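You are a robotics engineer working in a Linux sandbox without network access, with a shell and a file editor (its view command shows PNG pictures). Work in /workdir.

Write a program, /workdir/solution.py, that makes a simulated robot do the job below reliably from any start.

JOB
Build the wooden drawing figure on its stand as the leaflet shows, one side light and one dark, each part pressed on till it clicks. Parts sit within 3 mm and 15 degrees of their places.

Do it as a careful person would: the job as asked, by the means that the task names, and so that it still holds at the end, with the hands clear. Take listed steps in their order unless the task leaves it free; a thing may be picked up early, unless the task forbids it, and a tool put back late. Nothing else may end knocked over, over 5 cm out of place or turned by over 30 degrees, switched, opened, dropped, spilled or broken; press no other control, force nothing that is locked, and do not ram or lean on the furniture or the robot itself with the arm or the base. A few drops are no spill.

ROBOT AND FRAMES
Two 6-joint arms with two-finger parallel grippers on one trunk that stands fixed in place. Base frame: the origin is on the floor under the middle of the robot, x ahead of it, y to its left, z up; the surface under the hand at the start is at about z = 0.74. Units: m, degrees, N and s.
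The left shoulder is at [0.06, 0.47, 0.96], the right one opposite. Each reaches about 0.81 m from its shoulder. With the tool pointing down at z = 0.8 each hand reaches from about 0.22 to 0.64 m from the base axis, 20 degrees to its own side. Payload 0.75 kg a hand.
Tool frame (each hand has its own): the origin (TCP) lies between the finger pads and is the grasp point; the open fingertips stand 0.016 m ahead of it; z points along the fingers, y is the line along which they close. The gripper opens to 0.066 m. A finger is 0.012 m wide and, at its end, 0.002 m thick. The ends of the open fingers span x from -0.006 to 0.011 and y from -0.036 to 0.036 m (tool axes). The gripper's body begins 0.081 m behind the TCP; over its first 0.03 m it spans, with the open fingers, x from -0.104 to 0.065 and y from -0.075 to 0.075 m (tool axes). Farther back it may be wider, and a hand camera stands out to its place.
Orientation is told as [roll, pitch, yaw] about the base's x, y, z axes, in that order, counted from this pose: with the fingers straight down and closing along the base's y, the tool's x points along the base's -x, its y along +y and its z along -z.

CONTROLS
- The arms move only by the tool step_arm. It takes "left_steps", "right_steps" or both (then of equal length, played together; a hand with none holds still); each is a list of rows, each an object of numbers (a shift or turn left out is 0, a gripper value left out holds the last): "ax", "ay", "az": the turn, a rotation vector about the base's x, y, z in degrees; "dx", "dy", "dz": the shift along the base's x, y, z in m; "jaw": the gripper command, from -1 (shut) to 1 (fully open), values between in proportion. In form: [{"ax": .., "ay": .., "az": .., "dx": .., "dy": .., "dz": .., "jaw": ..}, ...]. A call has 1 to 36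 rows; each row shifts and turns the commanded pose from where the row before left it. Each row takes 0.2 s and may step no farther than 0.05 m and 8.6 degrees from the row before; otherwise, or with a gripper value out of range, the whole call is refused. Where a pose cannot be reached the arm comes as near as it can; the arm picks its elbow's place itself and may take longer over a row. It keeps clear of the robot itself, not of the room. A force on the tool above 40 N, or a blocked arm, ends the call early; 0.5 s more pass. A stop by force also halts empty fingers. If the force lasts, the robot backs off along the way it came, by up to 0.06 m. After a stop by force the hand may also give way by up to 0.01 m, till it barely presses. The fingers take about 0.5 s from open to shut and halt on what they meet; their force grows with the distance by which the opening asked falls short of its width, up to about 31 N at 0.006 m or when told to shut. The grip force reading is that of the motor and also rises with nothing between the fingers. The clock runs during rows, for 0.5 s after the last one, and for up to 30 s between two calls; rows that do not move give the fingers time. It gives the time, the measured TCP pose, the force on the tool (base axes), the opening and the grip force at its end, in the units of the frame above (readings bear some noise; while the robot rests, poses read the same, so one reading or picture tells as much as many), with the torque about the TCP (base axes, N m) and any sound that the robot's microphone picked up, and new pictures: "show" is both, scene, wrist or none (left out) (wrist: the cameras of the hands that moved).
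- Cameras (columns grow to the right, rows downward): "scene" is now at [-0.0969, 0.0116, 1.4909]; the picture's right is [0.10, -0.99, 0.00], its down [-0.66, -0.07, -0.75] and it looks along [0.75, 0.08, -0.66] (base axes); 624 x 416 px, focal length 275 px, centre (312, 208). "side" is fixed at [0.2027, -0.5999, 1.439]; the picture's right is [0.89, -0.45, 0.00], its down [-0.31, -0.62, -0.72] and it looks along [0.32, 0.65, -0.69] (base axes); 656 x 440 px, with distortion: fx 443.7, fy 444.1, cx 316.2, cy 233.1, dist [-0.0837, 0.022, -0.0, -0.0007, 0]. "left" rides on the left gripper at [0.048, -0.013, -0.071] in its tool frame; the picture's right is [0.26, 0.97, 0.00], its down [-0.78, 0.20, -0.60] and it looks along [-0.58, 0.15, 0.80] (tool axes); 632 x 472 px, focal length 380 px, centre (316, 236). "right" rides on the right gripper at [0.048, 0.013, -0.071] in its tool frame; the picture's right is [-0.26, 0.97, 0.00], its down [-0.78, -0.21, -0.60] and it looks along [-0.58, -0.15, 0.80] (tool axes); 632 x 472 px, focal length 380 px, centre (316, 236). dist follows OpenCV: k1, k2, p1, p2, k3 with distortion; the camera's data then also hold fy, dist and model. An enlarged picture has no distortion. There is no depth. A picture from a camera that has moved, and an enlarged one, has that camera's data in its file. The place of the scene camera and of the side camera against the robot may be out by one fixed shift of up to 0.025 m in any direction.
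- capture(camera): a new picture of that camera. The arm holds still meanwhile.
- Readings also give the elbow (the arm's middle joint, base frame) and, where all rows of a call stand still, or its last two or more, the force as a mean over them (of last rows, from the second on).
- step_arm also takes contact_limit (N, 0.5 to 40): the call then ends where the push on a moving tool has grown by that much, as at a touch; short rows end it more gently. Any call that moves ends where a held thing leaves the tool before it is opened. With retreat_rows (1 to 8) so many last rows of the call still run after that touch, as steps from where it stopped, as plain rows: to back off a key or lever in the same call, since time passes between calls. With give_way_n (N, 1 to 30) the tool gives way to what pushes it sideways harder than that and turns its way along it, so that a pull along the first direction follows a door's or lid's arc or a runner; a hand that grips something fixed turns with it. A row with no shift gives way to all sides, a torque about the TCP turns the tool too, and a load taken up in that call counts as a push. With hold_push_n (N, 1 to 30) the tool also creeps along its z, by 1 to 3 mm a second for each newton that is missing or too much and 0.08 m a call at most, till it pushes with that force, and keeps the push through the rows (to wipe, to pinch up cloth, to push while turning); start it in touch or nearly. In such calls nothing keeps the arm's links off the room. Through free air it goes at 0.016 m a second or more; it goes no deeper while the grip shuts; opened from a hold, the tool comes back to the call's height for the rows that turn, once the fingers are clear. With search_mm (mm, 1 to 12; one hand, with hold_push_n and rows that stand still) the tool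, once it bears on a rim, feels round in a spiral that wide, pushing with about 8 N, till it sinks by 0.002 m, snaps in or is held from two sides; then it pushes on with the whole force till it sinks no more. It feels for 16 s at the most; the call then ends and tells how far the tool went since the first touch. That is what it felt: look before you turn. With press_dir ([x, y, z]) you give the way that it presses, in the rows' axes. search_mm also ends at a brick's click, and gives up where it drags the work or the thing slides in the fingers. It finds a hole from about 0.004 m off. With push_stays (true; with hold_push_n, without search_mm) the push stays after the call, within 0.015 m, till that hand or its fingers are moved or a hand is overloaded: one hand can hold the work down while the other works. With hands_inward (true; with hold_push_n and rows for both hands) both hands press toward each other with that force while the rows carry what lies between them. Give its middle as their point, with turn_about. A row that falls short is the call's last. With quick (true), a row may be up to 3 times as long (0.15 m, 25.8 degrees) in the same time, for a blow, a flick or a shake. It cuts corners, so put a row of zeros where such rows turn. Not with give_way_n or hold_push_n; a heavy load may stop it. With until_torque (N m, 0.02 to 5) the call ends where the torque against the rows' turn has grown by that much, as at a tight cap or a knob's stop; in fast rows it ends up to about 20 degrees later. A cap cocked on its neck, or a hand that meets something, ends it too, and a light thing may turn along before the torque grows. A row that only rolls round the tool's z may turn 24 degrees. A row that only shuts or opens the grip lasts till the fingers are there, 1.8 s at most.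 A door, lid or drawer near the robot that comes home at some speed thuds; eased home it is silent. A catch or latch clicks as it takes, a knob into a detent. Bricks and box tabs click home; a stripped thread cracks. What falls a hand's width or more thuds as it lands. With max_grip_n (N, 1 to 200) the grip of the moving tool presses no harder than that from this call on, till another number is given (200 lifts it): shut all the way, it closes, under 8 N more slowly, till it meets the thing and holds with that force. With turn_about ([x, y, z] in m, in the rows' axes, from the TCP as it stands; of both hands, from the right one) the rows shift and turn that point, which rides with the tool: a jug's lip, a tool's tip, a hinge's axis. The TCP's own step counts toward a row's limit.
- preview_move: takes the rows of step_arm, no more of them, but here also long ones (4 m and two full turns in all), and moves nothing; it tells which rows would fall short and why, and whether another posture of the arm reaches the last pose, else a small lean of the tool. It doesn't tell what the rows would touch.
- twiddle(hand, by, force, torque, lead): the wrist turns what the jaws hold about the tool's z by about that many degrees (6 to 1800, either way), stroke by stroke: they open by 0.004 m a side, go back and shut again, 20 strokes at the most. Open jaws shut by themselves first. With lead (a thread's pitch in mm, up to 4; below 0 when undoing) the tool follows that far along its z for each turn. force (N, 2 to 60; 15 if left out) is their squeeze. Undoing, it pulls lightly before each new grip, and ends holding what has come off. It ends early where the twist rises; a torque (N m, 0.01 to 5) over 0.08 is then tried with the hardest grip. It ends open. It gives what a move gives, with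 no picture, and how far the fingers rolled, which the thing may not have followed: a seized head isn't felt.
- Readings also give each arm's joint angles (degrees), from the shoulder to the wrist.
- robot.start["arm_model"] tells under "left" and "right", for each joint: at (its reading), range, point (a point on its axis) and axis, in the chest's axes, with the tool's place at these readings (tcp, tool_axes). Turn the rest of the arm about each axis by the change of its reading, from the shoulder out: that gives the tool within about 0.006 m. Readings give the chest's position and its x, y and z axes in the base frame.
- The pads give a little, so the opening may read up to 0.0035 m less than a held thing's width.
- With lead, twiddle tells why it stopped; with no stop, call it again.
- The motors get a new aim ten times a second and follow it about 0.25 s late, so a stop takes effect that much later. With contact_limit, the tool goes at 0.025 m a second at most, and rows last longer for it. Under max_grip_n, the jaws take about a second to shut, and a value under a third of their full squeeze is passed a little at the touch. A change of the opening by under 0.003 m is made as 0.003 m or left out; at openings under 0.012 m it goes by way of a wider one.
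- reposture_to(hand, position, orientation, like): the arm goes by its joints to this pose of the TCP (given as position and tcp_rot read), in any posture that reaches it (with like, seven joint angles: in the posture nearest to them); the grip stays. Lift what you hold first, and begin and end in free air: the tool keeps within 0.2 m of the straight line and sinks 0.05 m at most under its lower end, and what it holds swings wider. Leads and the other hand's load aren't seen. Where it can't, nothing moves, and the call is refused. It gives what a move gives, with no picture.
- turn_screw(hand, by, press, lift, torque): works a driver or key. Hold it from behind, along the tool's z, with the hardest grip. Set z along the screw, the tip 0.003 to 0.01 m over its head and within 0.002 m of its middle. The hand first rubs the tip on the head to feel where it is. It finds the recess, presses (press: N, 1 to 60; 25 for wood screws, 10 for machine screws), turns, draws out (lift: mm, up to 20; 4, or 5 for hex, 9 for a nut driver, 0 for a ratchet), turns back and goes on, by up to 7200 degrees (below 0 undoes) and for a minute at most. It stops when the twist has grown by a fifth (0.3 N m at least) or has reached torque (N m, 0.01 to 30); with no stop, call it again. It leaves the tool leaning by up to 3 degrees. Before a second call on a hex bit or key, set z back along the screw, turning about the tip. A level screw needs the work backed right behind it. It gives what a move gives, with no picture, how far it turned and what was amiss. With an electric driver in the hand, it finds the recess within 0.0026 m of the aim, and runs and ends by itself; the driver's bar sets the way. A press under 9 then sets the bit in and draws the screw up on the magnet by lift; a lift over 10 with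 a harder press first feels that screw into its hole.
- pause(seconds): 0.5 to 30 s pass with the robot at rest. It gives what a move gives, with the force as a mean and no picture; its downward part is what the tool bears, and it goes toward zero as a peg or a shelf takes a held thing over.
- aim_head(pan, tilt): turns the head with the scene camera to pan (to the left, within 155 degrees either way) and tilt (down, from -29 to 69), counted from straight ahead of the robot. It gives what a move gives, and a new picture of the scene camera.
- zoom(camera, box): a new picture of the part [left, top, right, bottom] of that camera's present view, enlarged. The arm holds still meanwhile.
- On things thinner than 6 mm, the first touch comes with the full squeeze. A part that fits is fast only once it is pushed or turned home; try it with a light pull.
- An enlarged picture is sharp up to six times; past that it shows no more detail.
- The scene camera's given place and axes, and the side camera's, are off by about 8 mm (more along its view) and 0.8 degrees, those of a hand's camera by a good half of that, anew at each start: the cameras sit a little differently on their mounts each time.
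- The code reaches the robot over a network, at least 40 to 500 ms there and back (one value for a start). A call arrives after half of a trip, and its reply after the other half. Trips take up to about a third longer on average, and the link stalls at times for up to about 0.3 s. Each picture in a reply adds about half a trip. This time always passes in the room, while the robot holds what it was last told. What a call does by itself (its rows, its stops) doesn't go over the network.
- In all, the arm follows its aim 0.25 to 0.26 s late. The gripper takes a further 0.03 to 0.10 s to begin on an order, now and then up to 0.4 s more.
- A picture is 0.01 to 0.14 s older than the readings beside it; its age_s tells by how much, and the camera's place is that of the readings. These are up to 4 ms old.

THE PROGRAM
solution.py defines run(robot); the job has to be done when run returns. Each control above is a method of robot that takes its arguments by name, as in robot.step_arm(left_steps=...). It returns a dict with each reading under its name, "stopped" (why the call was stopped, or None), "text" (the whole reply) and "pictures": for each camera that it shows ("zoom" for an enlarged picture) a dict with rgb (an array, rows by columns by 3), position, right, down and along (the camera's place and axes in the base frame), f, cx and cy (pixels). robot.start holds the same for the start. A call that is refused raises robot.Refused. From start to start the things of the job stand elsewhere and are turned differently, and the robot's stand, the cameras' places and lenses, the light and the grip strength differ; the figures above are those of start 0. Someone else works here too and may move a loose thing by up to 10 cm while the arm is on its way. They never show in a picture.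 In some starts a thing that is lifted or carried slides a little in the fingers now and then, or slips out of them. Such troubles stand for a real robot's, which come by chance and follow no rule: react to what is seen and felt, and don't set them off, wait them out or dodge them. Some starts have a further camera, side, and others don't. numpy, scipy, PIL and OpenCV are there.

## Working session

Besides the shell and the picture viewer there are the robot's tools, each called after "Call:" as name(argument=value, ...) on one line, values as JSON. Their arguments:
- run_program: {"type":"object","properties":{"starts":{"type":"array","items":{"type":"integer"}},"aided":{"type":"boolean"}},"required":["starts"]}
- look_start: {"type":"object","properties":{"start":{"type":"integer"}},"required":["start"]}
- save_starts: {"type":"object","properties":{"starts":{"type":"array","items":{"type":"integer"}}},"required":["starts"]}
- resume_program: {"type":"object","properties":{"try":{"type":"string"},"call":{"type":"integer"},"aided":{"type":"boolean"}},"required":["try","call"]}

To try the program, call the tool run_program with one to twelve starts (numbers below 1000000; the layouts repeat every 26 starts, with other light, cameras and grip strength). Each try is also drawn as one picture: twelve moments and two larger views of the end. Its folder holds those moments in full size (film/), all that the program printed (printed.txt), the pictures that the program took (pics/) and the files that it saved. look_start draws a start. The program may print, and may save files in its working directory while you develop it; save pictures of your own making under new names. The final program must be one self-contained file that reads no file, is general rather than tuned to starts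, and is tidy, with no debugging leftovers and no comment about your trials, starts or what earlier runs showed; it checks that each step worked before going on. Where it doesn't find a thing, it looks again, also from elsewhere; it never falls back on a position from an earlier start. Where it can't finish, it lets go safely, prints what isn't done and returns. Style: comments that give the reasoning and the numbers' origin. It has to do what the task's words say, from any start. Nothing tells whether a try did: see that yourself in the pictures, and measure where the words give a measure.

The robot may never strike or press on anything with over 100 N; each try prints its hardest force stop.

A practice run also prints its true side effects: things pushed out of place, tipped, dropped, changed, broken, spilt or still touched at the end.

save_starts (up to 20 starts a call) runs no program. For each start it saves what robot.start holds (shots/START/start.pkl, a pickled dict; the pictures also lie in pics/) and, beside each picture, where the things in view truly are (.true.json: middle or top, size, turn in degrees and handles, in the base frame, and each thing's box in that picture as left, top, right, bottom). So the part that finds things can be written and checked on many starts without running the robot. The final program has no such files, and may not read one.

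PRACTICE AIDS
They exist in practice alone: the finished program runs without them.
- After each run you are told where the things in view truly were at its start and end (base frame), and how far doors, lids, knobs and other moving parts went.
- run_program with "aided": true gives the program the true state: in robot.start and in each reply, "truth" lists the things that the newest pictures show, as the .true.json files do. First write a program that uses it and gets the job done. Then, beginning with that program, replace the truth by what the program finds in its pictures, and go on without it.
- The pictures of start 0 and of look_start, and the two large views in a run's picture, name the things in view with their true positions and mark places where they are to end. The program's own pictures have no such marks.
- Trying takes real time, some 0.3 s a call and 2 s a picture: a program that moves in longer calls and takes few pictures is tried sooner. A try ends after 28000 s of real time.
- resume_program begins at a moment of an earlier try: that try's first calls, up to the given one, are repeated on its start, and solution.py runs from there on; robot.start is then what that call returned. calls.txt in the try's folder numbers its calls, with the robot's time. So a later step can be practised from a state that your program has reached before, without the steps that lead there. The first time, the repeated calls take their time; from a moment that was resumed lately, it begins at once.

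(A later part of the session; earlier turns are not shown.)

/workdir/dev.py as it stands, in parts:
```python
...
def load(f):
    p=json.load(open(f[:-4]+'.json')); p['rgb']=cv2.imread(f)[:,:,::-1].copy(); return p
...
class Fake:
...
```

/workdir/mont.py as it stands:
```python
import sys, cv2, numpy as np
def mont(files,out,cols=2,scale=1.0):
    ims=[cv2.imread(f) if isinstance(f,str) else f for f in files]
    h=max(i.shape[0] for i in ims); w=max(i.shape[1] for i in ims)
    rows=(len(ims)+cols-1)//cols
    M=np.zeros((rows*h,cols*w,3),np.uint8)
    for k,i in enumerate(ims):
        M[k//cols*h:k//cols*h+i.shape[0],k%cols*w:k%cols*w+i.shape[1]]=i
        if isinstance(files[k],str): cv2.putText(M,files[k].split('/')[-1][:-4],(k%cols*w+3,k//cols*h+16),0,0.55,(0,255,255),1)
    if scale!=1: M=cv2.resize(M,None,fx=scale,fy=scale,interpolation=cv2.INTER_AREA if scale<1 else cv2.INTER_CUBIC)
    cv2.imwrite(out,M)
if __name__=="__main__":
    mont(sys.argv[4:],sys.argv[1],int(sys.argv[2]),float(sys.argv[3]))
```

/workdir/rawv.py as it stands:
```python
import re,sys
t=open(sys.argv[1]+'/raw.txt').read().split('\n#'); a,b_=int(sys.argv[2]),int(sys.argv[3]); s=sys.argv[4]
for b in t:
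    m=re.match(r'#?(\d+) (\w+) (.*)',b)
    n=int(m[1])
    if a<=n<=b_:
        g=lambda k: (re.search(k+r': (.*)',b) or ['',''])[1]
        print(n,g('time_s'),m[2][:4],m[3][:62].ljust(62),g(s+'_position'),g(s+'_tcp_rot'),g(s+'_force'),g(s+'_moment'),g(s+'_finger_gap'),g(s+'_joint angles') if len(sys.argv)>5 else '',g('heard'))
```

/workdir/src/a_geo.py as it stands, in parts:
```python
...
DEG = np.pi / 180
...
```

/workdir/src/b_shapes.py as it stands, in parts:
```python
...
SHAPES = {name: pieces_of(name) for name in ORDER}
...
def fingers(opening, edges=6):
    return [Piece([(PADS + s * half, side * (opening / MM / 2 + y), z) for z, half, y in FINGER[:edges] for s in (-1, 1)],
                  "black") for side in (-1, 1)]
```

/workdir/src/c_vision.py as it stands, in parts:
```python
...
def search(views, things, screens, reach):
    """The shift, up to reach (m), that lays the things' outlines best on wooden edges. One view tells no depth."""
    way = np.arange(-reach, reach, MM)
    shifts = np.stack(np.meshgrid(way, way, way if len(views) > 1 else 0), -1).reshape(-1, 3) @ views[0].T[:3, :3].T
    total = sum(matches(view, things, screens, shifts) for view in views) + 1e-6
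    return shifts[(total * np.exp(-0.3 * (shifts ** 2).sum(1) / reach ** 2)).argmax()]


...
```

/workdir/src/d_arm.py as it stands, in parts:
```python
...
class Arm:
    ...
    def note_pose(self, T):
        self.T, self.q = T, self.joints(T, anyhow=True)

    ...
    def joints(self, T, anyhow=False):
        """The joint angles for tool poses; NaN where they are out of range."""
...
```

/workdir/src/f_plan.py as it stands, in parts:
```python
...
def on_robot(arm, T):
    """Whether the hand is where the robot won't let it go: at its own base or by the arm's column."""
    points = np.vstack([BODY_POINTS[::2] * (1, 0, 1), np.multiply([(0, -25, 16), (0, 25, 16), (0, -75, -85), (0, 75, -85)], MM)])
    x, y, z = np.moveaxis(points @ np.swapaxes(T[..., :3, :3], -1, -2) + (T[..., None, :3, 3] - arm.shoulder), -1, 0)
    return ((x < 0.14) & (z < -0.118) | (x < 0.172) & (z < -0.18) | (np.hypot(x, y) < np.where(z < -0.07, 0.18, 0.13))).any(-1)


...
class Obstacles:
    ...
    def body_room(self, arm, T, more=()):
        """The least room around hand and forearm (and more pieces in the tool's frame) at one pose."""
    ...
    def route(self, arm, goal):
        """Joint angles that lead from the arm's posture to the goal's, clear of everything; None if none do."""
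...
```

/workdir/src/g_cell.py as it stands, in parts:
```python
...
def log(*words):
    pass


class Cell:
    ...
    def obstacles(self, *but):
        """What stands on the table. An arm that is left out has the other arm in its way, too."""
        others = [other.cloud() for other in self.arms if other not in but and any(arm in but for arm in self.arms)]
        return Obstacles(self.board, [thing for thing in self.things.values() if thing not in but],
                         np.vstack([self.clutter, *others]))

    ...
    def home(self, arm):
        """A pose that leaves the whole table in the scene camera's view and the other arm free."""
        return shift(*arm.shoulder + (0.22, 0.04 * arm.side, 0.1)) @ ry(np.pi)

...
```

Call:
run_program(starts=[9,4,16])

```text
start 9: the program ran to its end; ended at 954 s after 701 calls; force stops 0; side effects: figure dark hand on the floor; figure light arm is still touched; picture: runs/031_start9/film.png
truly, at the start (base frame, m): weighted figure stand middle [0.462, -0.03, 0.83], turned -90.0 degrees; light foot middle [0.285, 0.026, 0.749], turned 89.0 degrees; light shin middle [0.411, 0.124, 0.757], turned 6.0 degrees; light thigh middle [0.275, 0.228, 0.75], turned -178.0 degrees; dark foot middle [0.358, -0.121, 0.758], turned -168.0 degrees; dark shin middle [0.417, -0.161, 0.757], turned -87.0 degrees; dark thigh middle [0.501, -0.19, 0.759], turned -164.0 degrees; hips middle [0.473, 0.3, 0.755], turned 169.0 degrees; chest middle [0.459, -0.365, 0.755], turned -32.0 degrees; head middle [0.527, 0.19, 0.772], turned -90.0 degrees; light upper arm middle [0.555, -0.025, 0.757], turned -25.0 degrees; light forearm middle [0.478, 0.175, 0.755], turned 28.0 degrees; light hand middle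 [0.559, 0.232, 0.755], turned 118.0 degrees; dark upper arm middle [0.366, -0.049, 0.757], turned 86.0 degrees; dark forearm middle [0.386, -0.232, 0.755], turned 3.0 degrees; dark hand middle [0.302, -0.053, 0.746], turned 36.0 degrees
truly, at the end (base frame, m): weighted figure stand middle [0.461, -0.032, 0.83], turned -92.0 degrees; light foot middle [0.452, -0.013, 0.781], turned -91.0 degrees; light shin middle [0.462, -0.013, 0.817], turned 75.0 degrees; light thigh middle [0.462, -0.013, 0.876], turned 74.0 degrees; dark foot middle [0.45, -0.05, 0.781], turned -91.0 degrees; dark shin middle [0.461, -0.051, 0.817], turned -115.0 degrees; dark thigh middle [0.461, -0.051, 0.876], turned -110.0 degrees; hips middle [0.461, -0.032, 0.924], turned 92.0 degrees; chest middle [0.461, -0.032, 0.972], turned -89.0 degrees; head middle [0.461, -0.032, 1.024], turned -77.0 degrees; light upper arm middle [0.46, 0.006, 1.037], turned -176.0 degrees; light forearm middle [0.479, 0.175, 0.755], turned 28.0 degrees; light hand middle [0.559, 0.232, 0.755], turned 118.0 degrees; dark upper arm middle [0.367, -0.049, 0.757], turned 86.0 degrees; dark forearm middle [0.386, -0.232, 0.755], turned 3.0 degrees; dark hand middle [0.225, 0.073, 0.006], turned 15.0 degrees
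28 the fingers closed to 0 mm on the light foot, not to 43
252 the fingers closed to 0 mm on the dark hand, not to 32
701 the light upper arm and its seat don't show where they should
['head'] 9 9 701 1724

start 4: the program ran to its end; ended at 623 s after 368 calls; force stops 0; side effects: none; picture: runs/031_start4/film.png
truly, at the start (base frame, m): weighted figure stand middle [0.462, 0.07, 0.83], turned -90.0 degrees; light foot middle [0.348, 0.091, 0.758], turned -30.0 degrees; light shin middle [0.276, 0.313, 0.749], turned 112.0 degrees; light thigh middle [0.461, 0.21, 0.759], turned 131.0 degrees; dark foot middle [0.364, -0.023, 0.758], turned -10.0 degrees; dark shin middle [0.358, -0.073, 0.757], turned 19.0 degrees; dark thigh middle [0.324, -0.189, 0.759], turned 162.0 degrees; hips middle [0.562, 0.096, 0.764], turned 89.0 degrees; chest middle [0.442, -0.283, 0.755], turned 171.0 degrees; head middle [0.527, 0.29, 0.772], turned -90.0 degrees; light upper arm middle [0.587, 0.017, 0.748], turned -50.0 degrees; light forearm middle [0.412, 0.322, 0.755], turned -14.0 degrees; light hand middle [0.349, 0.346, 0.755], turned 24.0 degrees; dark upper arm middle [0.428, -0.046, 0.757], turned -46.0 degrees; dark forearm middle [0.467, -0.099, 0.755], turned -2.0 degrees; dark hand middle [0.61, 0.095, 0.746], turned 132.0 degrees
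truly, at the end (base frame, m): weighted figure stand middle [0.462, 0.07, 0.83], turned -90.0 degrees; light foot middle [0.452, 0.09, 0.781], turned -91.0 degrees; light shin middle [0.462, 0.089, 0.817], turned 90.0 degrees; light thigh middle [0.462, 0.21, 0.759], turned 131.0 degrees; dark foot middle [0.452, 0.051, 0.781], turned -86.0 degrees; dark shin middle [0.358, -0.073, 0.757], turned 19.0 degrees; dark thigh middle [0.324, -0.189, 0.759], turned 162.0 degrees; hips middle [0.343, 0.218, 0.764], turned -60.0 degrees; chest middle [0.442, -0.283, 0.755], turned 171.0 degrees; head middle [0.527, 0.29, 0.772], turned -90.0 degrees; light upper arm middle [0.407, -0.147, 0.757], turned 72.0 degrees; light forearm middle [0.413, 0.323, 0.755], turned -14.0 degrees; light hand middle [0.349, 0.346, 0.755], turned 24.0 degrees; dark upper arm middle [0.429, -0.046, 0.757], turned -46.0 degrees; dark forearm middle [0.468, -0.099, 0.755], turned -3.0 degrees; dark hand middle [0.583, 0.114, 0.746], turned 10.0 degrees
252 the fingers closed to 0 mm on the dark hand, not to 32
366 the right arm has no clear way
368 the right arm has no clear way
['light shin'] 3 3 368 1018

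start 16: the program ran to its end; ended at 99 s after 46 calls; force stops 0; side effects: none; picture: runs/031_start16/film.png
truly, at the start (base frame, m): weighted figure stand middle [0.461, 0.027, 0.83], turned -95.0 degrees; light foot middle [0.59, 0.042, 0.749], turned 13.0 degrees; light shin middle [0.42, 0.231, 0.757], turned 115.0 degrees; light thigh middle [0.382, 0.318, 0.759], turned 79.0 degrees; dark foot middle [0.347, -0.043, 0.758], turned -140.0 degrees; dark shin middle [0.357, -0.161, 0.757], turned 99.0 degrees; dark thigh middle [0.347, -0.244, 0.759], turned 50.0 degrees; hips middle [0.311, 0.098, 0.759], turned -165.0 degrees; chest middle [0.547, -0.128, 0.763], turned -97.0 degrees; head middle [0.545, 0.241, 0.772], turned -95.0 degrees; light upper arm middle [0.423, 0.352, 0.748], turned 117.0 degrees; light forearm middle [0.574, 0.305, 0.755], turned 36.0 degrees; light hand middle [0.532, 0.312, 0.755], turned -100.0 degrees; dark upper arm middle [0.439, -0.081, 0.777], turned -95.0 degrees; dark forearm middle [0.401, -0.073, 0.755], turned 0.0 degrees; dark hand middle [0.486, -0.231, 0.755], turned 140.0 degrees
truly, at the end (base frame, m): weighted figure stand middle [0.461, 0.027, 0.83], turned -95.0 degrees; light foot middle [0.622, 0.004, 0.749], turned -117.0 degrees; light shin middle [0.42, 0.231, 0.757], turned 115.0 degrees; light thigh middle [0.382, 0.318, 0.759], turned 79.0 degrees; dark foot middle [0.347, -0.043, 0.758], turned -140.0 degrees; dark shin middle [0.357, -0.161, 0.757], turned 99.0 degrees; dark thigh middle [0.347, -0.244, 0.759], turned 50.0 degrees; hips middle [0.311, 0.098, 0.759], turned -165.0 degrees; chest middle [0.547, -0.128, 0.763], turned -97.0 degrees; head middle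 [0.545, 0.241, 0.772], turned -95.0 degrees; light upper arm middle [0.423, 0.352, 0.748], turned 117.0 degrees; light forearm middle [0.574, 0.305, 0.755], turned 36.0 degrees; light hand middle [0.532, 0.312, 0.755], turned -100.0 degrees; dark upper arm middle [0.439, -0.081, 0.777], turned -95.0 degrees; dark forearm middle [0.401, -0.073, 0.755], turned 0.0 degrees; dark hand middle [0.486, -0.231, 0.755], turned 140.0 degrees
27 the fingers closed to 0 mm on the light foot, not to 42
38 no hand can take the light foot
46 no hand can take the light foot
['stand'] 0 0 46 199
```

```bash
cd /workdir && cat > lg.py <<'EOF'
import sys,re
run,a,b=sys.argv[1],int(sys.argv[2]),int(sys.argv[3]); pat=sys.argv[4] if len(sys.argv)>4 else None
for l in open(f'runs/{run}/log.txt'):
    w=l.rstrip().split(' '); n=int(w[0][1:]); t=' '.join(w[3:])
    if not a<=n<=b: continue
    if pat=='m':
        if re.match(r' d\d|held|look|settled|tips|miss|closed|stock|figure|put down',t): continue
        t=re.sub(r'inhand.*','',t); t=t.replace("reply step_arm None ",'')
    elif pat and not re.search(pat,t): continue
    print(n,t[:210])
EOF
python3 lg.py 031_start9 0 800 m | cut -c1-90 | awk '{printf "%s; ", $0} /BUILT|SETBACK/{print ""}'
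```

```text
0 calibrated left 0.68 [-1.1 -2.8 -7.4]; 1 calibrated right 0.65 [0.7 1.1 -4.2]; 9 STEP light foot left 25.93 False False [3.0 1.7 -9.4] [-8.1 -4.7 -3.4]; 28 SETBACK the fingers closed to 0 mm on the light foot, not to 43; 
39 STEP light foot left 25.83 False False [-0.0 0.0 -10.0] [10.0 0.0 -0.0]; 69 STEP light foot left 11.79 False False [7.7 -0.0 -6.4] [-6.4 0.0 -7.7]; 92 STEP light foot left 8.22 True False [7.7 0.1 -6.4] [-6.4 -0.1 -7.7]; 113 sight [-1.8 -32.1 51.7] [-1.0 1.1 0.7] ; 119 sight [0.1 1.7 15.4] [0.1 -1.1 0.1] ; 130 sight [3.1 -0.5 12.6] [-0.3 -3.4 -0.8] ; 135 sight [0.8 0.1 12.2] [-0.4 2.1 1.6] ; 146 sight [1.3 1.9 13.4] [0.6 -1.0 -0.1] ; 151 sight [0.9 0.8 11.6] [1.1 -1.5 -1.1] ; 152 dip [-0.8 0.8 7.3] [-5.1 10.5 6.5]; 153 down [0.8 0.4 0.7] [-4.9 12.5 6.2]; 156 sight [0.9 -0.7 1.2] [0.3 -0.9 0.3] ; 157 push 3 [0.8 -0.8 0.5] [-0.4 -0.2 6.5] 16.20; 158 push 6 [0.9 -0.8 0.4] [-4.4 9.4 14.6] 16.20; 159 push 9 [0.9 -0.4 0.3] [-6.3 10.1 18.1] 16.20; 160 push 12 [1.0 -0.3 0.2] [-3.8 5.6 20.4] 16.20; 161 ['heard: snap']; 161 push 15 [1.0 -0.3 0.2] [-5.7 10.9 26.9] 16.20; 162 ['heard: pop']; 162 eased [1.2 -0.3 0.4] [-5.4 8.3 6.8]; 163 ['heard: snap']; 165 BUILT light foot 0 [-0.0 -0.0 1.1]; 
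165 STEP dark foot right 11.88 False False [3.5 6.0 -7.2] [3.6 6.2 6.9]; 188 STEP dark foot right 6.74 True False [7.0 0.0 -7.2] [-7.2 -0.0 -7.0]; 209 sight [-1.7 -33.9 56.1] [0.0 -0.1 1.0] ; 215 sight [0.3 0.5 13.4] [-0.9 -2.1 -3.2] ; 221 sight [-1.2 -0.1 13.0] [-0.2 0.2 -0.0] ; 226 sight [-1.7 0.8 12.6] [-0.0 -0.4 -0.1] ; 227 dip [0.9 0.0 6.3] [-3.0 -5.6 4.7]; 228 down [0.6 -0.3 1.1] [-6.8 -9.7 5.3]; 231 sight [-1.4 -3.4 1.5] [3.4 1.4 0.5] ; 232 push 3 [-1.2 -3.3 1.2] [-0.3 -1.6 6.8] 16.20; 233 ['heard: snap']; 233 push 6 [-0.7 -3.4 0.2] [-0.8 0.5 8.9] 16.20; 234 eased [-1.0 -3.4 0.1] [2.8 5.8 2.7]; 237 BUILT dark foot 0 [0.0 0.0 0.7]; 
237 STEP dark hand right 7.28 False True [-0.0 0.0 -10.0] [8.2 -5.8 -0.0]; 251 ['heard: thud, thud']; 252 ['heard: thud']; 252 SETBACK the fingers closed to 0 mm on the dark hand, not to 32; 
263 STEP light shin left 0.00 True False [0.1 -9.4 -3.4] [-0.0 3.4 -9.4]; 285 sight [-40.9 1.4 45.1] [-0.2 2.5 0.5] ; 291 sight [1.0 3.0 14.5] [0.9 -0.1 1.3] ; 296 sight [1.2 0.9 12.0] [0.9 0.2 0.7] ; 297 dip [-0.3 0.1 6.4] [-3.0 2.1 3.2]; 298 down [-0.0 0.0 1.6] [-7.1 6.2 6.6]; 301 sight [-0.5 0.5 1.4] [0.7 1.8 0.5] ; 302 push 3 [-0.7 0.4 1.0] [-5.3 3.5 9.6] 15.30; 303 ['heard: snap']; 303 push 6 [-0.8 0.4 -0.0] [-7.4 6.8 12.0] 15.30; 304 eased [-0.8 0.2 -0.0] [-3.0 2.5 4.1]; 307 BUILT light shin 0 [-0.0 -0.0 -0.0]; 
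307 STEP dark shin right 0.05 True False [1.5 9.3 -3.4] [-0.5 -3.4 -9.4]; 327 sight [38.1 -7.8 45.7] [-0.9 -0.7 0.3] ; 333 sight [-0.3 0.5 13.3] [0.1 -0.0 0.3] ; 339 sight [-1.3 1.1 14.0] [-0.0 0.0 0.3] ; 344 sight [-0.8 1.0 12.2] [-0.2 0.2 0.1] ; 345 dip [0.1 -0.2 5.8] [0.4 -0.7 2.9]; 346 down [-0.4 0.1 0.9] [-9.4 -5.2 5.9]; 349 sight [0.1 0.4 1.4] [-0.9 -0.5 0.6] ; 350 push 3 [0.3 0.4 0.8] [0.1 -0.8 5.9] 15.10; 351 ['heard: snap']; 351 push 6 [0.3 0.5 0.2] [0.1 -1.5 9.5] 15.10; 352 eased [0.3 0.5 0.1] [2.1 2.7 0.9]; 355 BUILT dark shin 0 [0.0 -0.0 0.0]; 
355 STEP light thigh left 0.57 True False [0.1 -10.0 0.0] [0.1 -0.0 -10.0]; 376 sight [-41.8 8.0 31.0] [1.8 -0.3 -0.7] ; 382 sight [2.1 1.4 15.3] [0.1 -0.5 -3.9] ; 388 sight [0.8 0.9 14.3] [0.2 -0.5 -4.9] ; 389 dip [-0.6 -0.6 4.2] [-2.3 1.5 4.5]; 390 down [-0.3 -0.1 1.0] [-8.6 4.8 5.3]; 393 sight [0.5 0.1 1.1] [-0.6 -0.0 3.8] ; 394 push 3 [0.0 0.0 0.8] [-3.4 2.5 7.3] 18.90; 395 ['heard: snap']; 395 push 6 [0.0 0.1 -0.4] [-5.8 4.2 12.8] 18.90; 396 eased [0.0 -0.1 -0.4] [-2.7 2.1 4.2]; 399 BUILT light thigh 0 [0.0 -0.0 0.0]; 
399 STEP dark thigh right 0.11 True False [-0.1 9.8 -1.8] [0.1 -1.8 -9.8]; 421 sight [38.7 0.5 35.5] [-0.3 -0.3 0.0] ; 427 sight [-0.9 -0.7 14.0] [-0.1 -0.1 0.0] ; 434 sight [-0.1 0.6 13.8] [-0.1 0.1 0.4] ; 435 dip [0.9 -0.4 7.8] [1.7 -0.7 3.9]; 436 down [0.8 -0.3 1.5] [-7.2 -3.3 4.2]; 439 sight [0.3 -0.4 1.8] [-0.8 -0.0 0.2] ; 440 push 3 [0.5 -0.3 0.9] [-0.3 0.8 6.4] 19.10; 441 ['heard: snap']; 441 push 6 [0.6 0.3 -0.4] [-0.7 -0.1 11.1] 19.10; 442 eased [0.6 0.3 -0.4] [1.6 1.7 2.5]; 445 BUILT dark thigh 0 [0.0 0.0 0.0]; 
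445 STEP hips left 2.52 True False [9.9 0.2 -1.7] [-1.7 -0.0 -9.9]; 465 sight [-2.6 -41.2 31.3] [0.5 1.9 0.5] ; 473 sight [-0.0 -0.8 17.7] [-1.7 -0.7 -0.7] ; 477 sight [-1.4 1.8 16.1] [0.3 -0.5 -2.8] ; 485 sight [0.2 0.1 13.9] [-0.1 0.1 0.2] ; 486 dip [-0.2 0.1 8.7] [-1.7 3.2 2.6]; 487 down [0.1 0.4 1.4] [-5.8 13.4 4.1]; 490 sight [0.1 0.2 1.8] [1.0 0.8 1.4] ; 491 push 3 [0.2 0.2 1.2] [-1.4 1.3 6.7] 59.40; 492 ['heard: snap']; 492 push 6 [0.0 0.3 -0.1] [0.2 1.3 9.9] 59.40; 493 eased [0.0 0.2 -0.2] [2.0 -6.9 -0.2]; 496 BUILT hips 0 [0.0 0.0 1.5]; 
496 STEP chest right 7.07 False False [4.1 7.2 -5.6] [-2.8 -4.8 -8.3]; 523 STEP chest right 1.07 True False [-0.2 8.8 -4.7] [0.2 -4.7 -8.8]; 545 sight [32.2 2.6 50.0] [1.2 2.3 -1.4] ; 556 sight [-1.6 -0.4 13.5] [0.7 0.9 0.6] ; 564 sight [-0.5 0.4 11.6] [1.3 1.0 0.5] ; 565 dip [-0.4 0.5 5.5] [-4.2 -2.5 3.2]; 566 down [-0.1 0.3 0.9] [-6.3 -4.1 1.7]; 569 sight [0.2 0.4 1.0] [0.4 0.0 0.6] ; 570 push 3 [0.4 0.7 0.4] [2.1 1.0 6.7] 30.70; 571 ['heard: snap']; 571 push 6 [-0.4 0.9 -0.5] [-0.8 -1.8 9.8] 30.70; 572 eased [-0.6 0.9 -0.5] [-3.5 -2.7 1.6]; 575 BUILT chest 0 [0.0 0.0 0.6]; 
575 STEP head left 0.40 True False [0.1 -8.8 -4.7] [-0.0 4.7 -8.8]; 600 sight [-35.2 -7.5 47.6] [-0.6 -1.7 -0.1] ; 606 sight [0.2 1.3 15.6] [0.5 0.7 -1.0] ; 613 sight [0.4 0.1 12.3] [0.3 0.5 0.6] ; 619 sight [-0.1 -0.8 12.0] [0.5 0.6 1.3] ; 620 dip [-0.5 -0.0 7.4] [-0.4 0.0 3.0]; 621 down [-0.2 0.4 3.4] [-2.2 2.5 2.3]; 624 sight [0.4 0.4 3.6] [0.4 0.8 1.0] ; 625 ['heard: snap']; 625 push 3 [1.0 0.3 2.9] [-7.7 7.8 5.3] 27.50; 626 eased [0.8 -0.3 2.5] [-2.1 1.1 1.1]; 629 BUILT head 0 [-0.0 0.0 0.0]; 
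629 STEP light upper arm right 7.98 True False [6.9 1.3 -7.2] [7.0 1.3 7.0]; 650 sight [-1.2 -29.8 62.7] [1.9 0.8 -1.2] ; 657 sight [4.4 -5.1 13.8] [-8.3 -4.5 -3.4] ; 668 sight [-6.1 1.7 13.7] [8.5 8.8 4.2] ; 679 sight [-1.0 3.0 13.3] [1.8 1.8 1.0] ; 690 sight [-0.7 0.7 14.1] [2.7 2.9 2.3] ; 701 sight [3.3 -6.3 11.3] [-10.0 -5.7 0.2] ; 701 SETBACK the light upper arm and its seat don't show where they should; 
```

View /workdir/runs/031_start9/film.png

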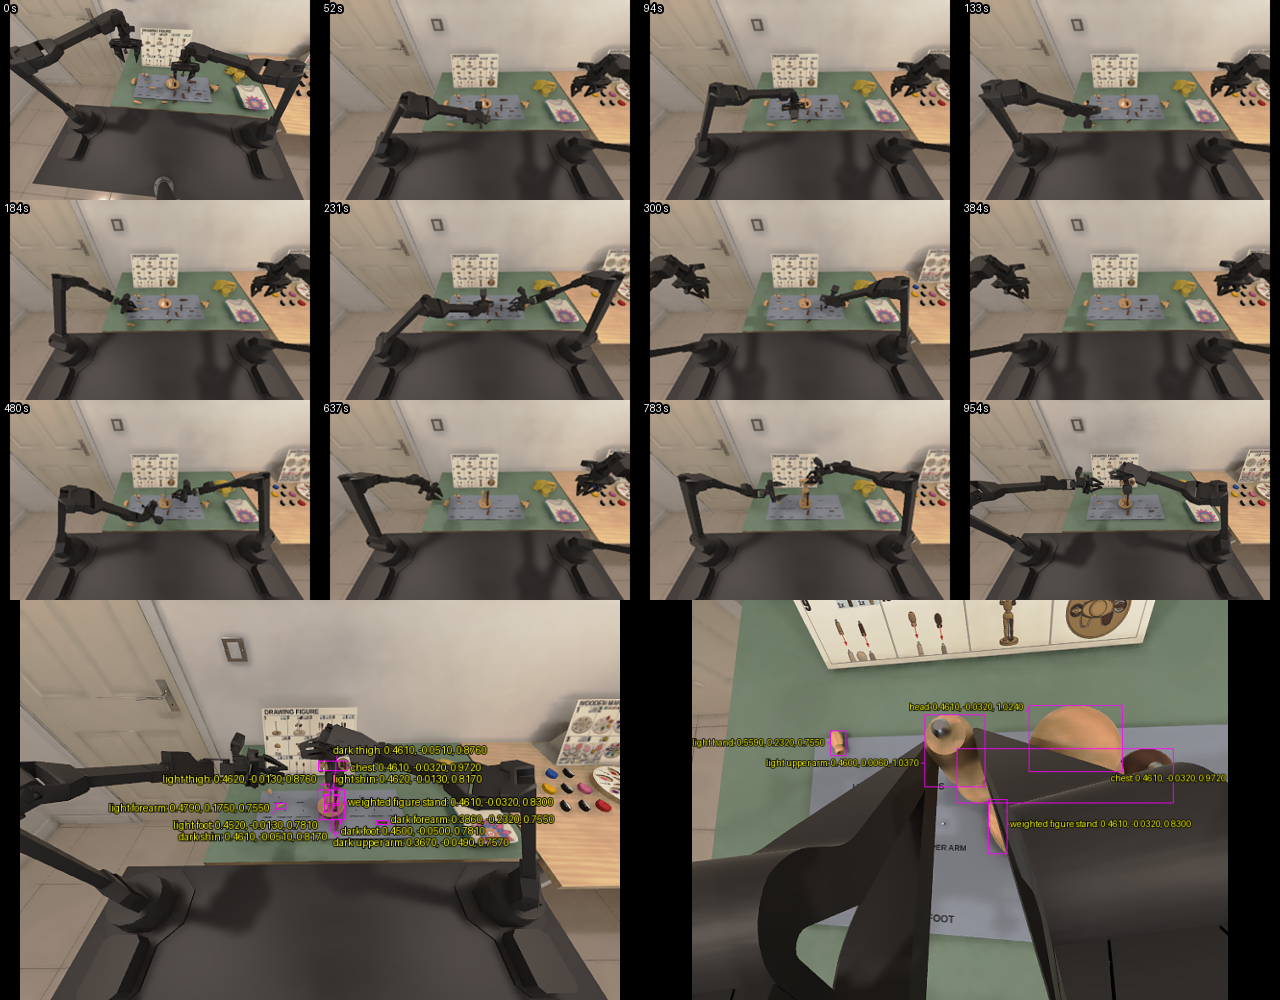

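```bash
cd /workdir && python3 lg.py 031_start9 9 38; python3 lg.py 031_start9 237 253;  python3 lg.py 031_start16 8 46; python3 lg.py 031_start4 230 368 | grep -v "^[0-9]*  d" | cut -c1-150 | grep -E "STEP|SETB|miss|closed|heard|stock|put"
```

```text
9 stock doubtful [] head:1.77 dark upper arm:1.74 dark hand:1.72 light hand:1.72 dark shin:1.70 hips:1.69 stand:1.67 dark thigh:1.66 light thigh:1.66 dark foot:1.65 light shin:1.63 light forearm:1.61 chest:1.61 l
9 look left d001 he:0.87 liha:0.88 hi:0.91 st:0.91 lish:0.85 lifa:0.71 bo:0.93 [19.2 -9.7 7.0] [2.0 2.8 1.5]
9 look right d002 daupar:0.87 dash:0.83 st:0.77 dath:0.76 dafo:0.78 lish:0.83 ch:0.89 dafa:0.89 liupar:0.70 bo:0.93 [16.8 -0.7 -0.1] [-1.4 -2.1 -1.1]
9 STEP light foot left 25.93 False False [3.0 1.7 -9.4] [-8.1 -4.7 -3.4]
11 look left d003 he:0.93 st:0.83 lifa:0.74 lifo:0.83 daha:0.86 liupar:0.92 lish:0.85 bo:0.43 [3.2 0.8 0.1] [-0.5 3.0 0.0]
14 look left d004 he:0.93 st:0.82 lifa:0.77 lifo:0.05 daha:0.84 liupar:0.68 lish:0.84 bo:0.70 [4.7 1.8 -1.8] [-0.4 2.2 -0.2]
16 look left d005 he:0.90 st:0.84 lifa:0.78 lifo:0.04 daha:0.80 liupar:0.76 lish:0.81 bo:0.83 [5.3 1.7 -1.8] [-0.3 2.1 -0.3]
26 miss [-3.3 -5.8 -9.9] [-1.7 -2.7 2.3] tips 9.64 [-2.4 5.8 0.6 0.1 0.6 -0.4]
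28 closed 0.00 43.08
28 SETBACK the fingers closed to 0 mm on the light foot, not to 43
237 BUILT dark foot 0 [0.0 0.0 0.7]
237 STEP dark hand right 7.28 False True [-0.0 0.0 -10.0] [8.2 -5.8 -0.0]
240 look right d085 daha:0.88 [-1.1 4.4 -0.0] [1.4 2.3 -0.7]
243 look right d086 daha:0.88 [-0.8 4.3 0.1] [1.7 2.4 -0.7]
245 look right d087 daha:0.84 [-0.7 4.2 0.3] [1.9 2.6 -0.7]
250 miss [0.3 0.0 -0.6] [-0.2 -0.2 -0.4] tips 1.02 [-0.1 1.9 -2.6 0.9 1.9 -0.5]
251 reply step_arm None ['heard: thud, thud']
252 reply step_arm None ['heard: thud']
252 closed 0.00 31.65
252 SETBACK the fingers closed to 0 mm on the dark hand, not to 32
9 stock doubtful [] light hand:1.79 dark shin:1.78 light shin:1.78 head:1.77 light upper arm:1.74 light thigh:1.73 stand:1.72 dark hand:1.71 dark thigh:1.70 dark upper arm:1.67 dark foot:1.67 hips:1.66 chest:1.66
9 look left d001 liha:0.92 lish:0.88 he:0.93 liupar:0.86 lith:0.87 st:0.92 lifa:0.76 bo:0.90 [13.0 3.8 0.3] [-1.1 1.5 -0.5]
9 stock doubtful [] MISSING ['light foot']
9 look right d002 dash:0.90 st:0.72 daha:0.88 dath:0.87 daupar:0.86 dafo:0.83 ch:0.83 dafa:0.84 bo:0.93 [7.1 8.6 3.8] [-2.6 0.7 1.2]
9 stock doubtful [] MISSING ['light foot']
11 look right d003 dash:0.89 dath:0.89 daupar:0.89 dafo:0.75 ch:0.69 dafa:0.80 bo:0.92 [-1.0 -0.3 1.7] [-2.8 -2.2 0.8]
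11 stock doubtful ['dark foot'] dark foot:1.36 MISSING ['light foot']
14 look left d004 lish:0.79 he:0.92 liupar:0.86 lith:0.67 st:0.70 daupar:0.82 hi:0.96 dafa:0.88 dafo:0.72 bo:0.88 [4.2 2.9 0.2] [-1.4 1.0 -0.1]
14 stock doubtful ['dark upper arm', 'dark foot'] dark foot:1.39 light foot:1.27 MISSING []
14 STEP light foot left 52.63 False True [6.4 0.4 -7.7] [-7.6 -0.5 -6.4]
16 look left d005 lifo:0.77 [-1.2 0.8 -3.1] [-0.0 -0.4 0.1]
19 look left d006 lifo:0.69 [0.1 0.6 -3.6] [-0.1 -0.8 -0.0]
21 look left d007 lifo:0.69 [0.4 0.5 -3.2] [-0.2 -1.0 -0.0]
25 miss [-3.4 1.4 -0.6] [-1.1 -0.4 -0.3] tips 2.88 [0.2 0.5 0.0 -0.3 0.8 0.4]
27 closed 0.00 42.34
27 SETBACK the fingers closed to 0 mm on the light foot, not to 42
38 figure None 0.83 [465.1 24.1 749.5] [0.1 -0.2 -95.2]
38 stock doubtful ['light foot'] light foot:1.55 MISSING []
38 SETBACK no hand can take the light foot
46 figure None 0.83 [464.8 24.1 749.8] [0.2 -0.3 -95.2]
46 stock doubtful [] MISSING []
46 SETBACK no hand can take the light foot
236 reply step_arm None ['heard: snap']
240 STEP dark hand left 29.94 False True [-6.0 -0.2 -8.0] [-8.0 -1.2 5.9]
250 miss [-0.2 -0.1 0.7] [-2.4 -0.1 -0.4] tips 0.76 [0.2 -1.7 1.3 -0.2 -0.9 0.7]
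252 closed 0.00 31.84
252 SETBACK the fingers closed to 0 mm on the dark hand, not to 32
265 stock doubtful ['dark hand', 'dark upper arm'] dark upper arm:1.71 MISSING ['dark hand']
265 STEP hips left 6.21 False False [-0.8 -0.4 -10.0] [8.6 5.0 -0.9]
277 miss [-1.3 -0.6 -0.9] [0.3 -0.2 0.1] tips 3.68 [0.1 -0.9 1.4 0.2 -0.6 0.7]
279 closed 59.80 60.13
286 put down 1 [-0.7 2.2 1.4] [-7.8 8.1 11.4]
290 STEP light upper arm right 10.49 False False [5.2 -3.0 -8.0] [-6.9 4.0 -6.0]
308 miss [-5.4 -3.3 -1.0] [-0.0 -2.8 -2.0] tips 4.96 [1.0 4.3 -2.9 1.9 1.2 -1.7]
310 closed 13.70 15.22
317 put down 1 [-0.7 -0.8 1.7] [-7.2 -9.9 10.8]
321 STEP light shin left 0.24 True False [-0.0 -8.8 -4.7] [0.0 4.7 -8.8]
333 miss [1.4 0.3 1.3] [0.5 2.2 0.0] tips -0.04 [0.1 -0.5 -0.6 0.6 0.4 -0.3]
335 closed 15.10 14.90
361 reply step_arm None ['heard: snap']
365 STEP dark shin right 0.00 True False [0.0 9.4 -3.4] [0.0 -3.4 -9.4]
366 SETBACK the right arm has no clear way
368 SETBACK the right arm has no clear way
```

```bash
cd /workdir && R=runs/031_start9; python3 mont.py v/m.png 3 0.66 $R/d003.jpg $R/d004.jpg $R/d087.jpg runs/031_start16/d005.jpg runs/031_start16/d007.jpg runs/031_start4/$(python3 lg.py 031_start4 240 252 look | tail -1 | grep -o 'd[0-9][0-9][0-9]').jpg; python3 rawv.py runs/031_start9 11 28 left j | cut -c1-230; python3 rawv.py runs/031_start4 298 310 right j | cut -c1-230
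```

```text
11  capt {'camera': 'left'}                                                   
12 43.4 step {'left_steps': ('1 rows', [0, 0, 0], 0.6994162470290444)}      [0.2525, 0.0231, 0.8174] [0.9, -23.0, 3.5] [-0.5, 1.6, 2.8] [0.11, 0.09, -0.03] 0.0561 [75.8, 35.2, 0.0, 89.2, -27.9, 55.5, 95.5] 
13 44.8 step {'left_steps': ('4 rows', [0.0286, 0.004, -0.0359], None)}     [0.2767, 0.0227, 0.7845] [-0.5, -23.1, 0.5] [-0.2, -1.9, 2.2] [0.0, 0.05, 0.2] 0.0561 [72.7, 38.7, 0.0, 90.3, -30.1, 47.8, 93.0] 
14  capt {'camera': 'left'}                                                   
15 46.5 step {'left_steps': ('2 rows', [0.0082, -0.0066, -0.0104], None)}   [0.2843, 0.0195, 0.7723] [-0.7, -22.1, 0.4] [-4.6, 9.8, 4.2] [0.02, -0.06, 0.08] 0.0561 [71.6, 40.8, 0.0, 88.6, -29.2, 46.6, 91.4] 
16  capt {'camera': 'left'}                                                   
17 47.9 step {'left_steps': ('2 rows', [0.0025, -0.0005, -0.0076], None)}   [0.286, 0.0177, 0.7718] [-0.4, -22.4, 0.5] [-5.8, 10.3, 12.5] [0.25, 0.07, 0.11] 0.0565 [71.6, 41.4, 0.0, 87.7, -29.3, 47.2, 91.4] 
18 49.0 step {'left_steps': ('2 rows', [0.0003, 0.0004, -0.0005], None)}    [0.2865, 0.0168, 0.7718] [-0.1, -22.5, 0.7] [-7.3, 12.1, 13.1] [0.23, 0.0, 0.19] 0.0567 [71.6, 41.7, 0.0, 87.1, -29.3, 47.9, 91.5] 
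19 50.0 step {'left_steps': ('2 rows', [-0.0009, 0.0035, -0.0028], None)}   [0.2867, 0.0169, 0.7717] [0.1, -22.6, 0.6] [-5.8, 7.9, 15.2] [0.35, 0.04, 0.15] 0.0563 [71.7, 41.8, 0.0, 86.9, -29.5, 48.1, 91.6] 
20 51.0 step {'left_steps': ('2 rows', [0.0002, 0.0003, -0.0005], None)}    [0.2869, 0.0167, 0.7716] [0.4, -22.7, 0.6] [-3.8, 3.8, 14.6] [0.55, 0.07, 0.23] 0.0563 [71.7, 42.0, 0.0, 86.6, -29.5, 48.5, 91.6] 
21 52.0 step {'left_steps': ('2 rows', [0.0003, 0.0, -0.0005], None)}       [0.287, 0.0165, 0.7714] [0.6, -22.8, 0.4] [-6.3, 9.6, 15.8] [0.33, 0.03, 0.11] 0.0565 [71.8, 42.1, 0.0, 86.4, -29.6, 48.7, 91.5] 
22 53.0 step {'left_steps': ('2 rows', [0.0002, 0.0, -0.0005], None)}       [0.2873, 0.0167, 0.7712] [0.7, -23.0, 0.3] [-2.3, -2.0, 14.5] [0.61, 0.06, 0.2] 0.0565 [71.9, 42.2, 0.0, 86.3, -29.8, 48.9, 91.6] 
23 54.0 step {'left_steps': ('2 rows', [-0.0029, -0.0013, -0.0005], None)}  [0.2872, 0.0168, 0.7711] [1.1, -23.2, -0.1] [-3.1, 6.3, 13.8] [0.21, 0.02, 0.15] 0.0561 [72.0, 42.3, 0.0, 86.3, -30.2, 49.1, 91.6] 
24 55.2 step {'left_steps': ('3 rows', [-0.0006, 0.0018, -0.0045], None)}   [0.2869, 0.0166, 0.7708] [1.6, -23.7, -0.9] [-3.6, 6.9, 17.3] [0.33, -0.1, 0.13] 0.0563 [72.2, 42.5, 0.0, 86.1, -30.8, 49.4, 91.5] 
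25 56.6 step {'left_steps': ('4 rows', [-0.0003, -0.0001, -0.0005], None)}  [0.2865, 0.0162, 0.7707] [2.0, -24.2, -1.7] [-1.7, -0.6, 16.8] [0.53, -0.06, 0.1] 0.0563 [72.5, 42.6, 0.0, 86.2, -31.6, 49.4, 91.6] 
26 58.0 step {'left_steps': ('4 rows', [-0.0004, -0.0002, -0.0005], None)}  [0.2862, 0.0159, 0.7705] [2.5, -24.7, -2.5] [-3.8, 4.7, 18.9] [0.45, -0.06, 0.07] 0.0565 [72.7, 42.7, 0.0, 86.2, -32.2, 49.6, 91.6] 
27 59.2 step {'left_steps': ('1 rows', [0, 0, 0], -1.0)}                    [0.2845, 0.0194, 0.759] [3.4, -23.8, -2.5] [-1.9, 5.9, 6.4] [-0.26, 0.0, 0.02] 0.0 [72.6, 44.0, 0.0, 86.1, -31.6, 49.4, 91.6] 
28 60.0 step {'left_steps': ('1 rows', [0, 0, 0], None)}                    [0.2845, 0.0194, 0.759] [3.4, -23.8, -2.4] [-2.6, 5.1, 6.0] [-0.2, -0.05, -0.01] 0.0 [72.6, 44.0, 0.0, 86.0, -31.6, 49.5, 91.6] 
298  capt {'camera': 'right'}                                                  
299 520.4 step {'right_steps': ('3 rows', [0.0014, 0.0056, -0.0067], None)}   [0.5698, 0.0177, 0.7742] [-14.5, -38.5, 60.8] [-13.1, -13.1, 5.4] [-0.06, 0.07, -0.05] 0.0284 [45.0, 64.6, 0.0, 46.8, -9.1, 28.5, -4.4] 
300 521.5 step {'right_steps': ('2 rows', [-0.0009, -0.0014, -0.0041], None)} [0.5703, 0.0183, 0.773] [-14.6, -38.8, 61.0] [-4.0, -3.6, 4.4] [0.09, -0.04, -0.06] 0.0284 [44.9, 64.8, 0.0, 46.8, -9.2, 27.9, -4.4] 
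301 523.1 step {'right_steps': ('4 rows', [0.0015, 0.0016, 0.0189], None)}    [0.5702, 0.0162, 0.7735] [-14.7, -38.7, 61.3] [12.1, 9.4, -5.1] [0.13, -0.15, 0.02] 0.0284 [44.8, 64.3, 0.0, 47.7, -8.9, 27.5, -5.0] 
302 524.5 step {'right_steps': ('3 rows', [-0.0047, 0.001, -0.0193], None)}   [0.5703, 0.016, 0.7725] [-14.9, -39.0, 61.6] [-12.3, -14.9, 7.3] [0.16, -0.04, 0.03] 0.0284 [44.8, 64.3, 0.0, 48.0, -9.1, 26.9, -5.0] 
303 525.7 step {'right_steps': ('2 rows', [-0.0002, 0.0003, -0.0005], None)}  [0.5705, 0.017, 0.7723] [-15.1, -39.3, 61.8] [2.5, 0.2, 4.1] [-0.11, 0.14, 0.02] 0.0288 [44.8, 64.4, 0.0, 48.0, -9.1, 26.5, -5.0] 
304 527.2 step {'right_steps': ('4 rows', [0.0016, 0.0019, 0.019], None)}     [0.5703, 0.0169, 0.7729] [-15.2, -39.3, 62.1] [11.9, 10.9, -5.2] [0.16, -0.08, -0.07] 0.0284 [44.8, 64.2, 0.0, 48.4, -9.0, 26.3, -5.3] 
305 528.4 step {'right_steps': ('2 rows', [-0.0003, 0.0001, -0.0003], None)}  [0.5703, 0.0166, 0.7732] [-15.2, -39.2, 62.2] [14.4, 12.9, -5.1] [-0.03, 0.06, -0.04] 0.0284 [44.8, 64.1, 0.0, 48.4, -8.9, 26.4, -5.5] 
306 529.8 step {'right_steps': ('3 rows', [0.0009, -0.0061, -0.0234], None)}  [0.5705, 0.0171, 0.7726] [-15.6, -39.5, 62.8] [2.0, 1.1, 6.2] [-0.09, 0.17, 0.05] 0.0288 [44.7, 64.1, 0.0, 48.7, -8.7, 25.6, -6.1] 
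307 531.0 step {'right_steps': ('2 rows', [0.0002, 0.0005, -0.0007], None)}   [0.5705, 0.0172, 0.7723] [-15.6, -39.6, 62.8] [-12.2, -12.4, 10.0] [-0.09, 0.19, -0.01] 0.0284 [44.7, 64.2, 0.0, 48.6, -8.6, 25.6, -6.1] 
308 532.2 step {'right_steps': ('2 rows', [-0.0001, 0.0, -0.0007], None)}     [0.5719, 0.0173, 0.7716] [-16.0, -39.8, 63.3] [-5.6, -5.5, 6.9] [-0.09, 0.11, -0.09] 0.0284 [44.6, 64.4, 0.0, 48.5, -8.8, 25.1, -6.3] 
309 533.4 step {'right_steps': ('1 rows', [0, 0, 0], -1.0)}                   [0.5711, 0.0167, 0.7676] [-15.8, -39.5, 63.2] [0.4, 0.0, 4.8] [-0.15, 0.14, 0.02] 0.0137 [44.6, 64.7, 0.0, 48.5, -8.7, 25.1, -6.4] 
310 534.4 step {'right_steps': ('1 rows', [0, 0, 0], None)}                   [0.5711, 0.0168, 0.7675] [-15.9, -39.5, 63.3] [0.1, -0.5, 4.6] [-0.13, 0.11, 0.05] 0.0137 [44.6, 64.7, 0.0, 48.5, -8.7, 25.0, -6.4] 
```

View /workdir/v/m.png

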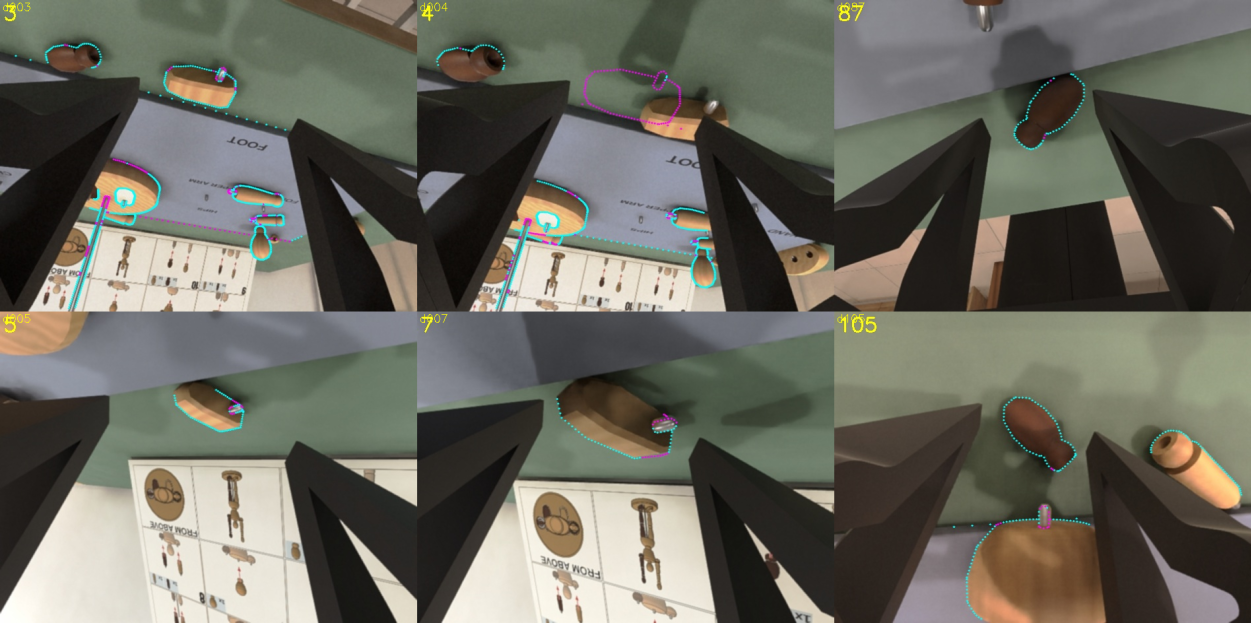

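```bash
cd /workdir && R=runs/031_start9; python3 lg.py 031_start9 640 701 | cut -c1-190 | grep -v settled | head -24; python3 mont.py v/m.png 3 0.66 $(python3 lg.py 031_start9 657 668 | grep -E "^[0-9]+  d" | grep -o 'd[0-9][0-9][0-9]' | sed "s#^#$R/#; s#\$#.jpg#")
cat >> dev.py <<'EOF'

def state(run,call):
    s=int(run.split('start')[1])
    class U(pickle.Unpickler):
        def persistent_load(_,p): return globals()[p[1]] if p[0]=='cls' else SHAPES[p[1]] if p[0]=='shape' else Fake(s)
    return U(open('/workdir/runs/%s/state%04d.pkl'%(run,call),'rb')).load()
EOF
export OMP_NUM_THREADS=1 OPENBLAS_NUM_THREADS=1; python3 - <<'EOF'
from dev import *
c=state('031_start4',365); a=c.arms[1]
print(a.q/DEG,a.T[:3,3],on_robot(a,a.T),c.obstacles(a).body_room(a,a.T,fingers(.066)))
c.arms[0].note_pose(c.home(c.arms[0]))
print(c.obstacles(a).route(a,a.joints(c.home(a))))
EOF
```

```text
641 closed 13.70 15.46
643 held d257 liupar:0.68 [0.2 0.1 0.7] [0.4 -0.4 0.2] 13.70 1
647 look left d258 st:0.63 lifo:0.44 dafo:0.74 lish:0.58 dash:0.77 lith:0.85 dath:0.85 hi:0.82 ch:0.76 he:0.47 [12.9 4.1 5.8] [1.7 -1.4 1.0]
648 held d259 liupar:0.69 [0.4 0.0 -0.2] [-0.3 0.2 0.1] 13.70 1
650  d260 st:0.80 lith:0.87 dath:0.93 hi:0.79 ch:0.68 he:0.86 liupar:0.79
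650  d261 st:0.80 lith:0.87 dath:0.93 hi:0.79 ch:0.68 he:0.86 liupar:0.79
650  d262 st:0.80 lith:0.87 dath:0.93 hi:0.79 ch:0.68 he:0.86 liupar:0.79
650 sight [-1.2 -29.8 62.7] [1.9 0.8 -1.2] inhand [0.4 0.2 -1.3] [0.0 0.7 0.5] off [1.0 6.6 -0.7] [1.2 1.3 -1.5] site [467.2 -33.3 751.2] [0.1 -0.2 -89.5]
655 held d263 liupar:0.58 [-0.1 0.2 -0.5] [-4.4 -9.1 -2.6] 13.70 1
657  d264 st:0.86 lith:0.80 dath:0.92 hi:0.85 ch:0.61 he:0.90 liupar:0.38
657  d265 st:0.86 lith:0.80 dath:0.92 hi:0.85 ch:0.61 he:0.90 liupar:0.38
657  d266 st:0.86 lith:0.80 dath:0.92 hi:0.85 ch:0.61 he:0.90 liupar:0.38
657 sight [4.4 -5.1 13.8] [-8.3 -4.5 -3.4] inhand [-0.0 -0.1 -0.0] [-0.1 0.1 -0.2] off [2.0 5.8 0.4] [0.9 0.7 0.9] site [467.4 -33.2 751.1] [0.1 -0.2 -89.2]
666 held d267 liupar:0.67 [0.1 -0.2 0.6] [4.1 8.6 1.7] 13.70 1
668  d268 lith:0.91 hi:0.83 ch:0.70 he:0.90 liupar:0.76
668  d269 lith:0.91 hi:0.83 ch:0.70 he:0.90 liupar:0.76
668  d270 lith:0.91 hi:0.83 ch:0.70 he:0.90 liupar:0.76
668 sight [-6.1 1.7 13.7] [8.5 8.8 4.2] inhand [-0.4 -0.2 0.9] [0.2 -0.3 0.0] off [-1.5 5.8 1.0] [2.8 0.7 0.6] site [467.2 -33.4 751.1] [0.1 -0.2 -89.3]
677 held d271 liupar:0.62 [0.1 0.1 -0.2] [-0.1 -0.4 -0.2] 13.70 1
679  d272 st:0.73 lith:0.81 dath:0.89 hi:0.84 ch:0.69 he:0.81 liupar:0.76
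679  d273 st:0.73 lith:0.81 dath:0.89 hi:0.84 ch:0.69 he:0.81 liupar:0.76
679  d274 st:0.73 lith:0.81 dath:0.89 hi:0.84 ch:0.69 he:0.81 liupar:0.76
679 sight [-1.0 3.0 13.3] [1.8 1.8 1.0] inhand [-0.0 -0.0 0.1] [0.2 0.4 0.1] off [0.7 5.9 1.0] [1.9 1.1 0.8] site [466.9 -33.1 751.1] [0.1 -0.2 -89.5]
688 held d275 liupar:0.62 [0.0 0.0 0.0] [-0.0 -0.3 -0.2] 13.70 1
[  72.58   24.68  124.07 -120.56   38.68   84.85] [ 0.3  -0.05  0.85] True 0.05429686669915475
None
```

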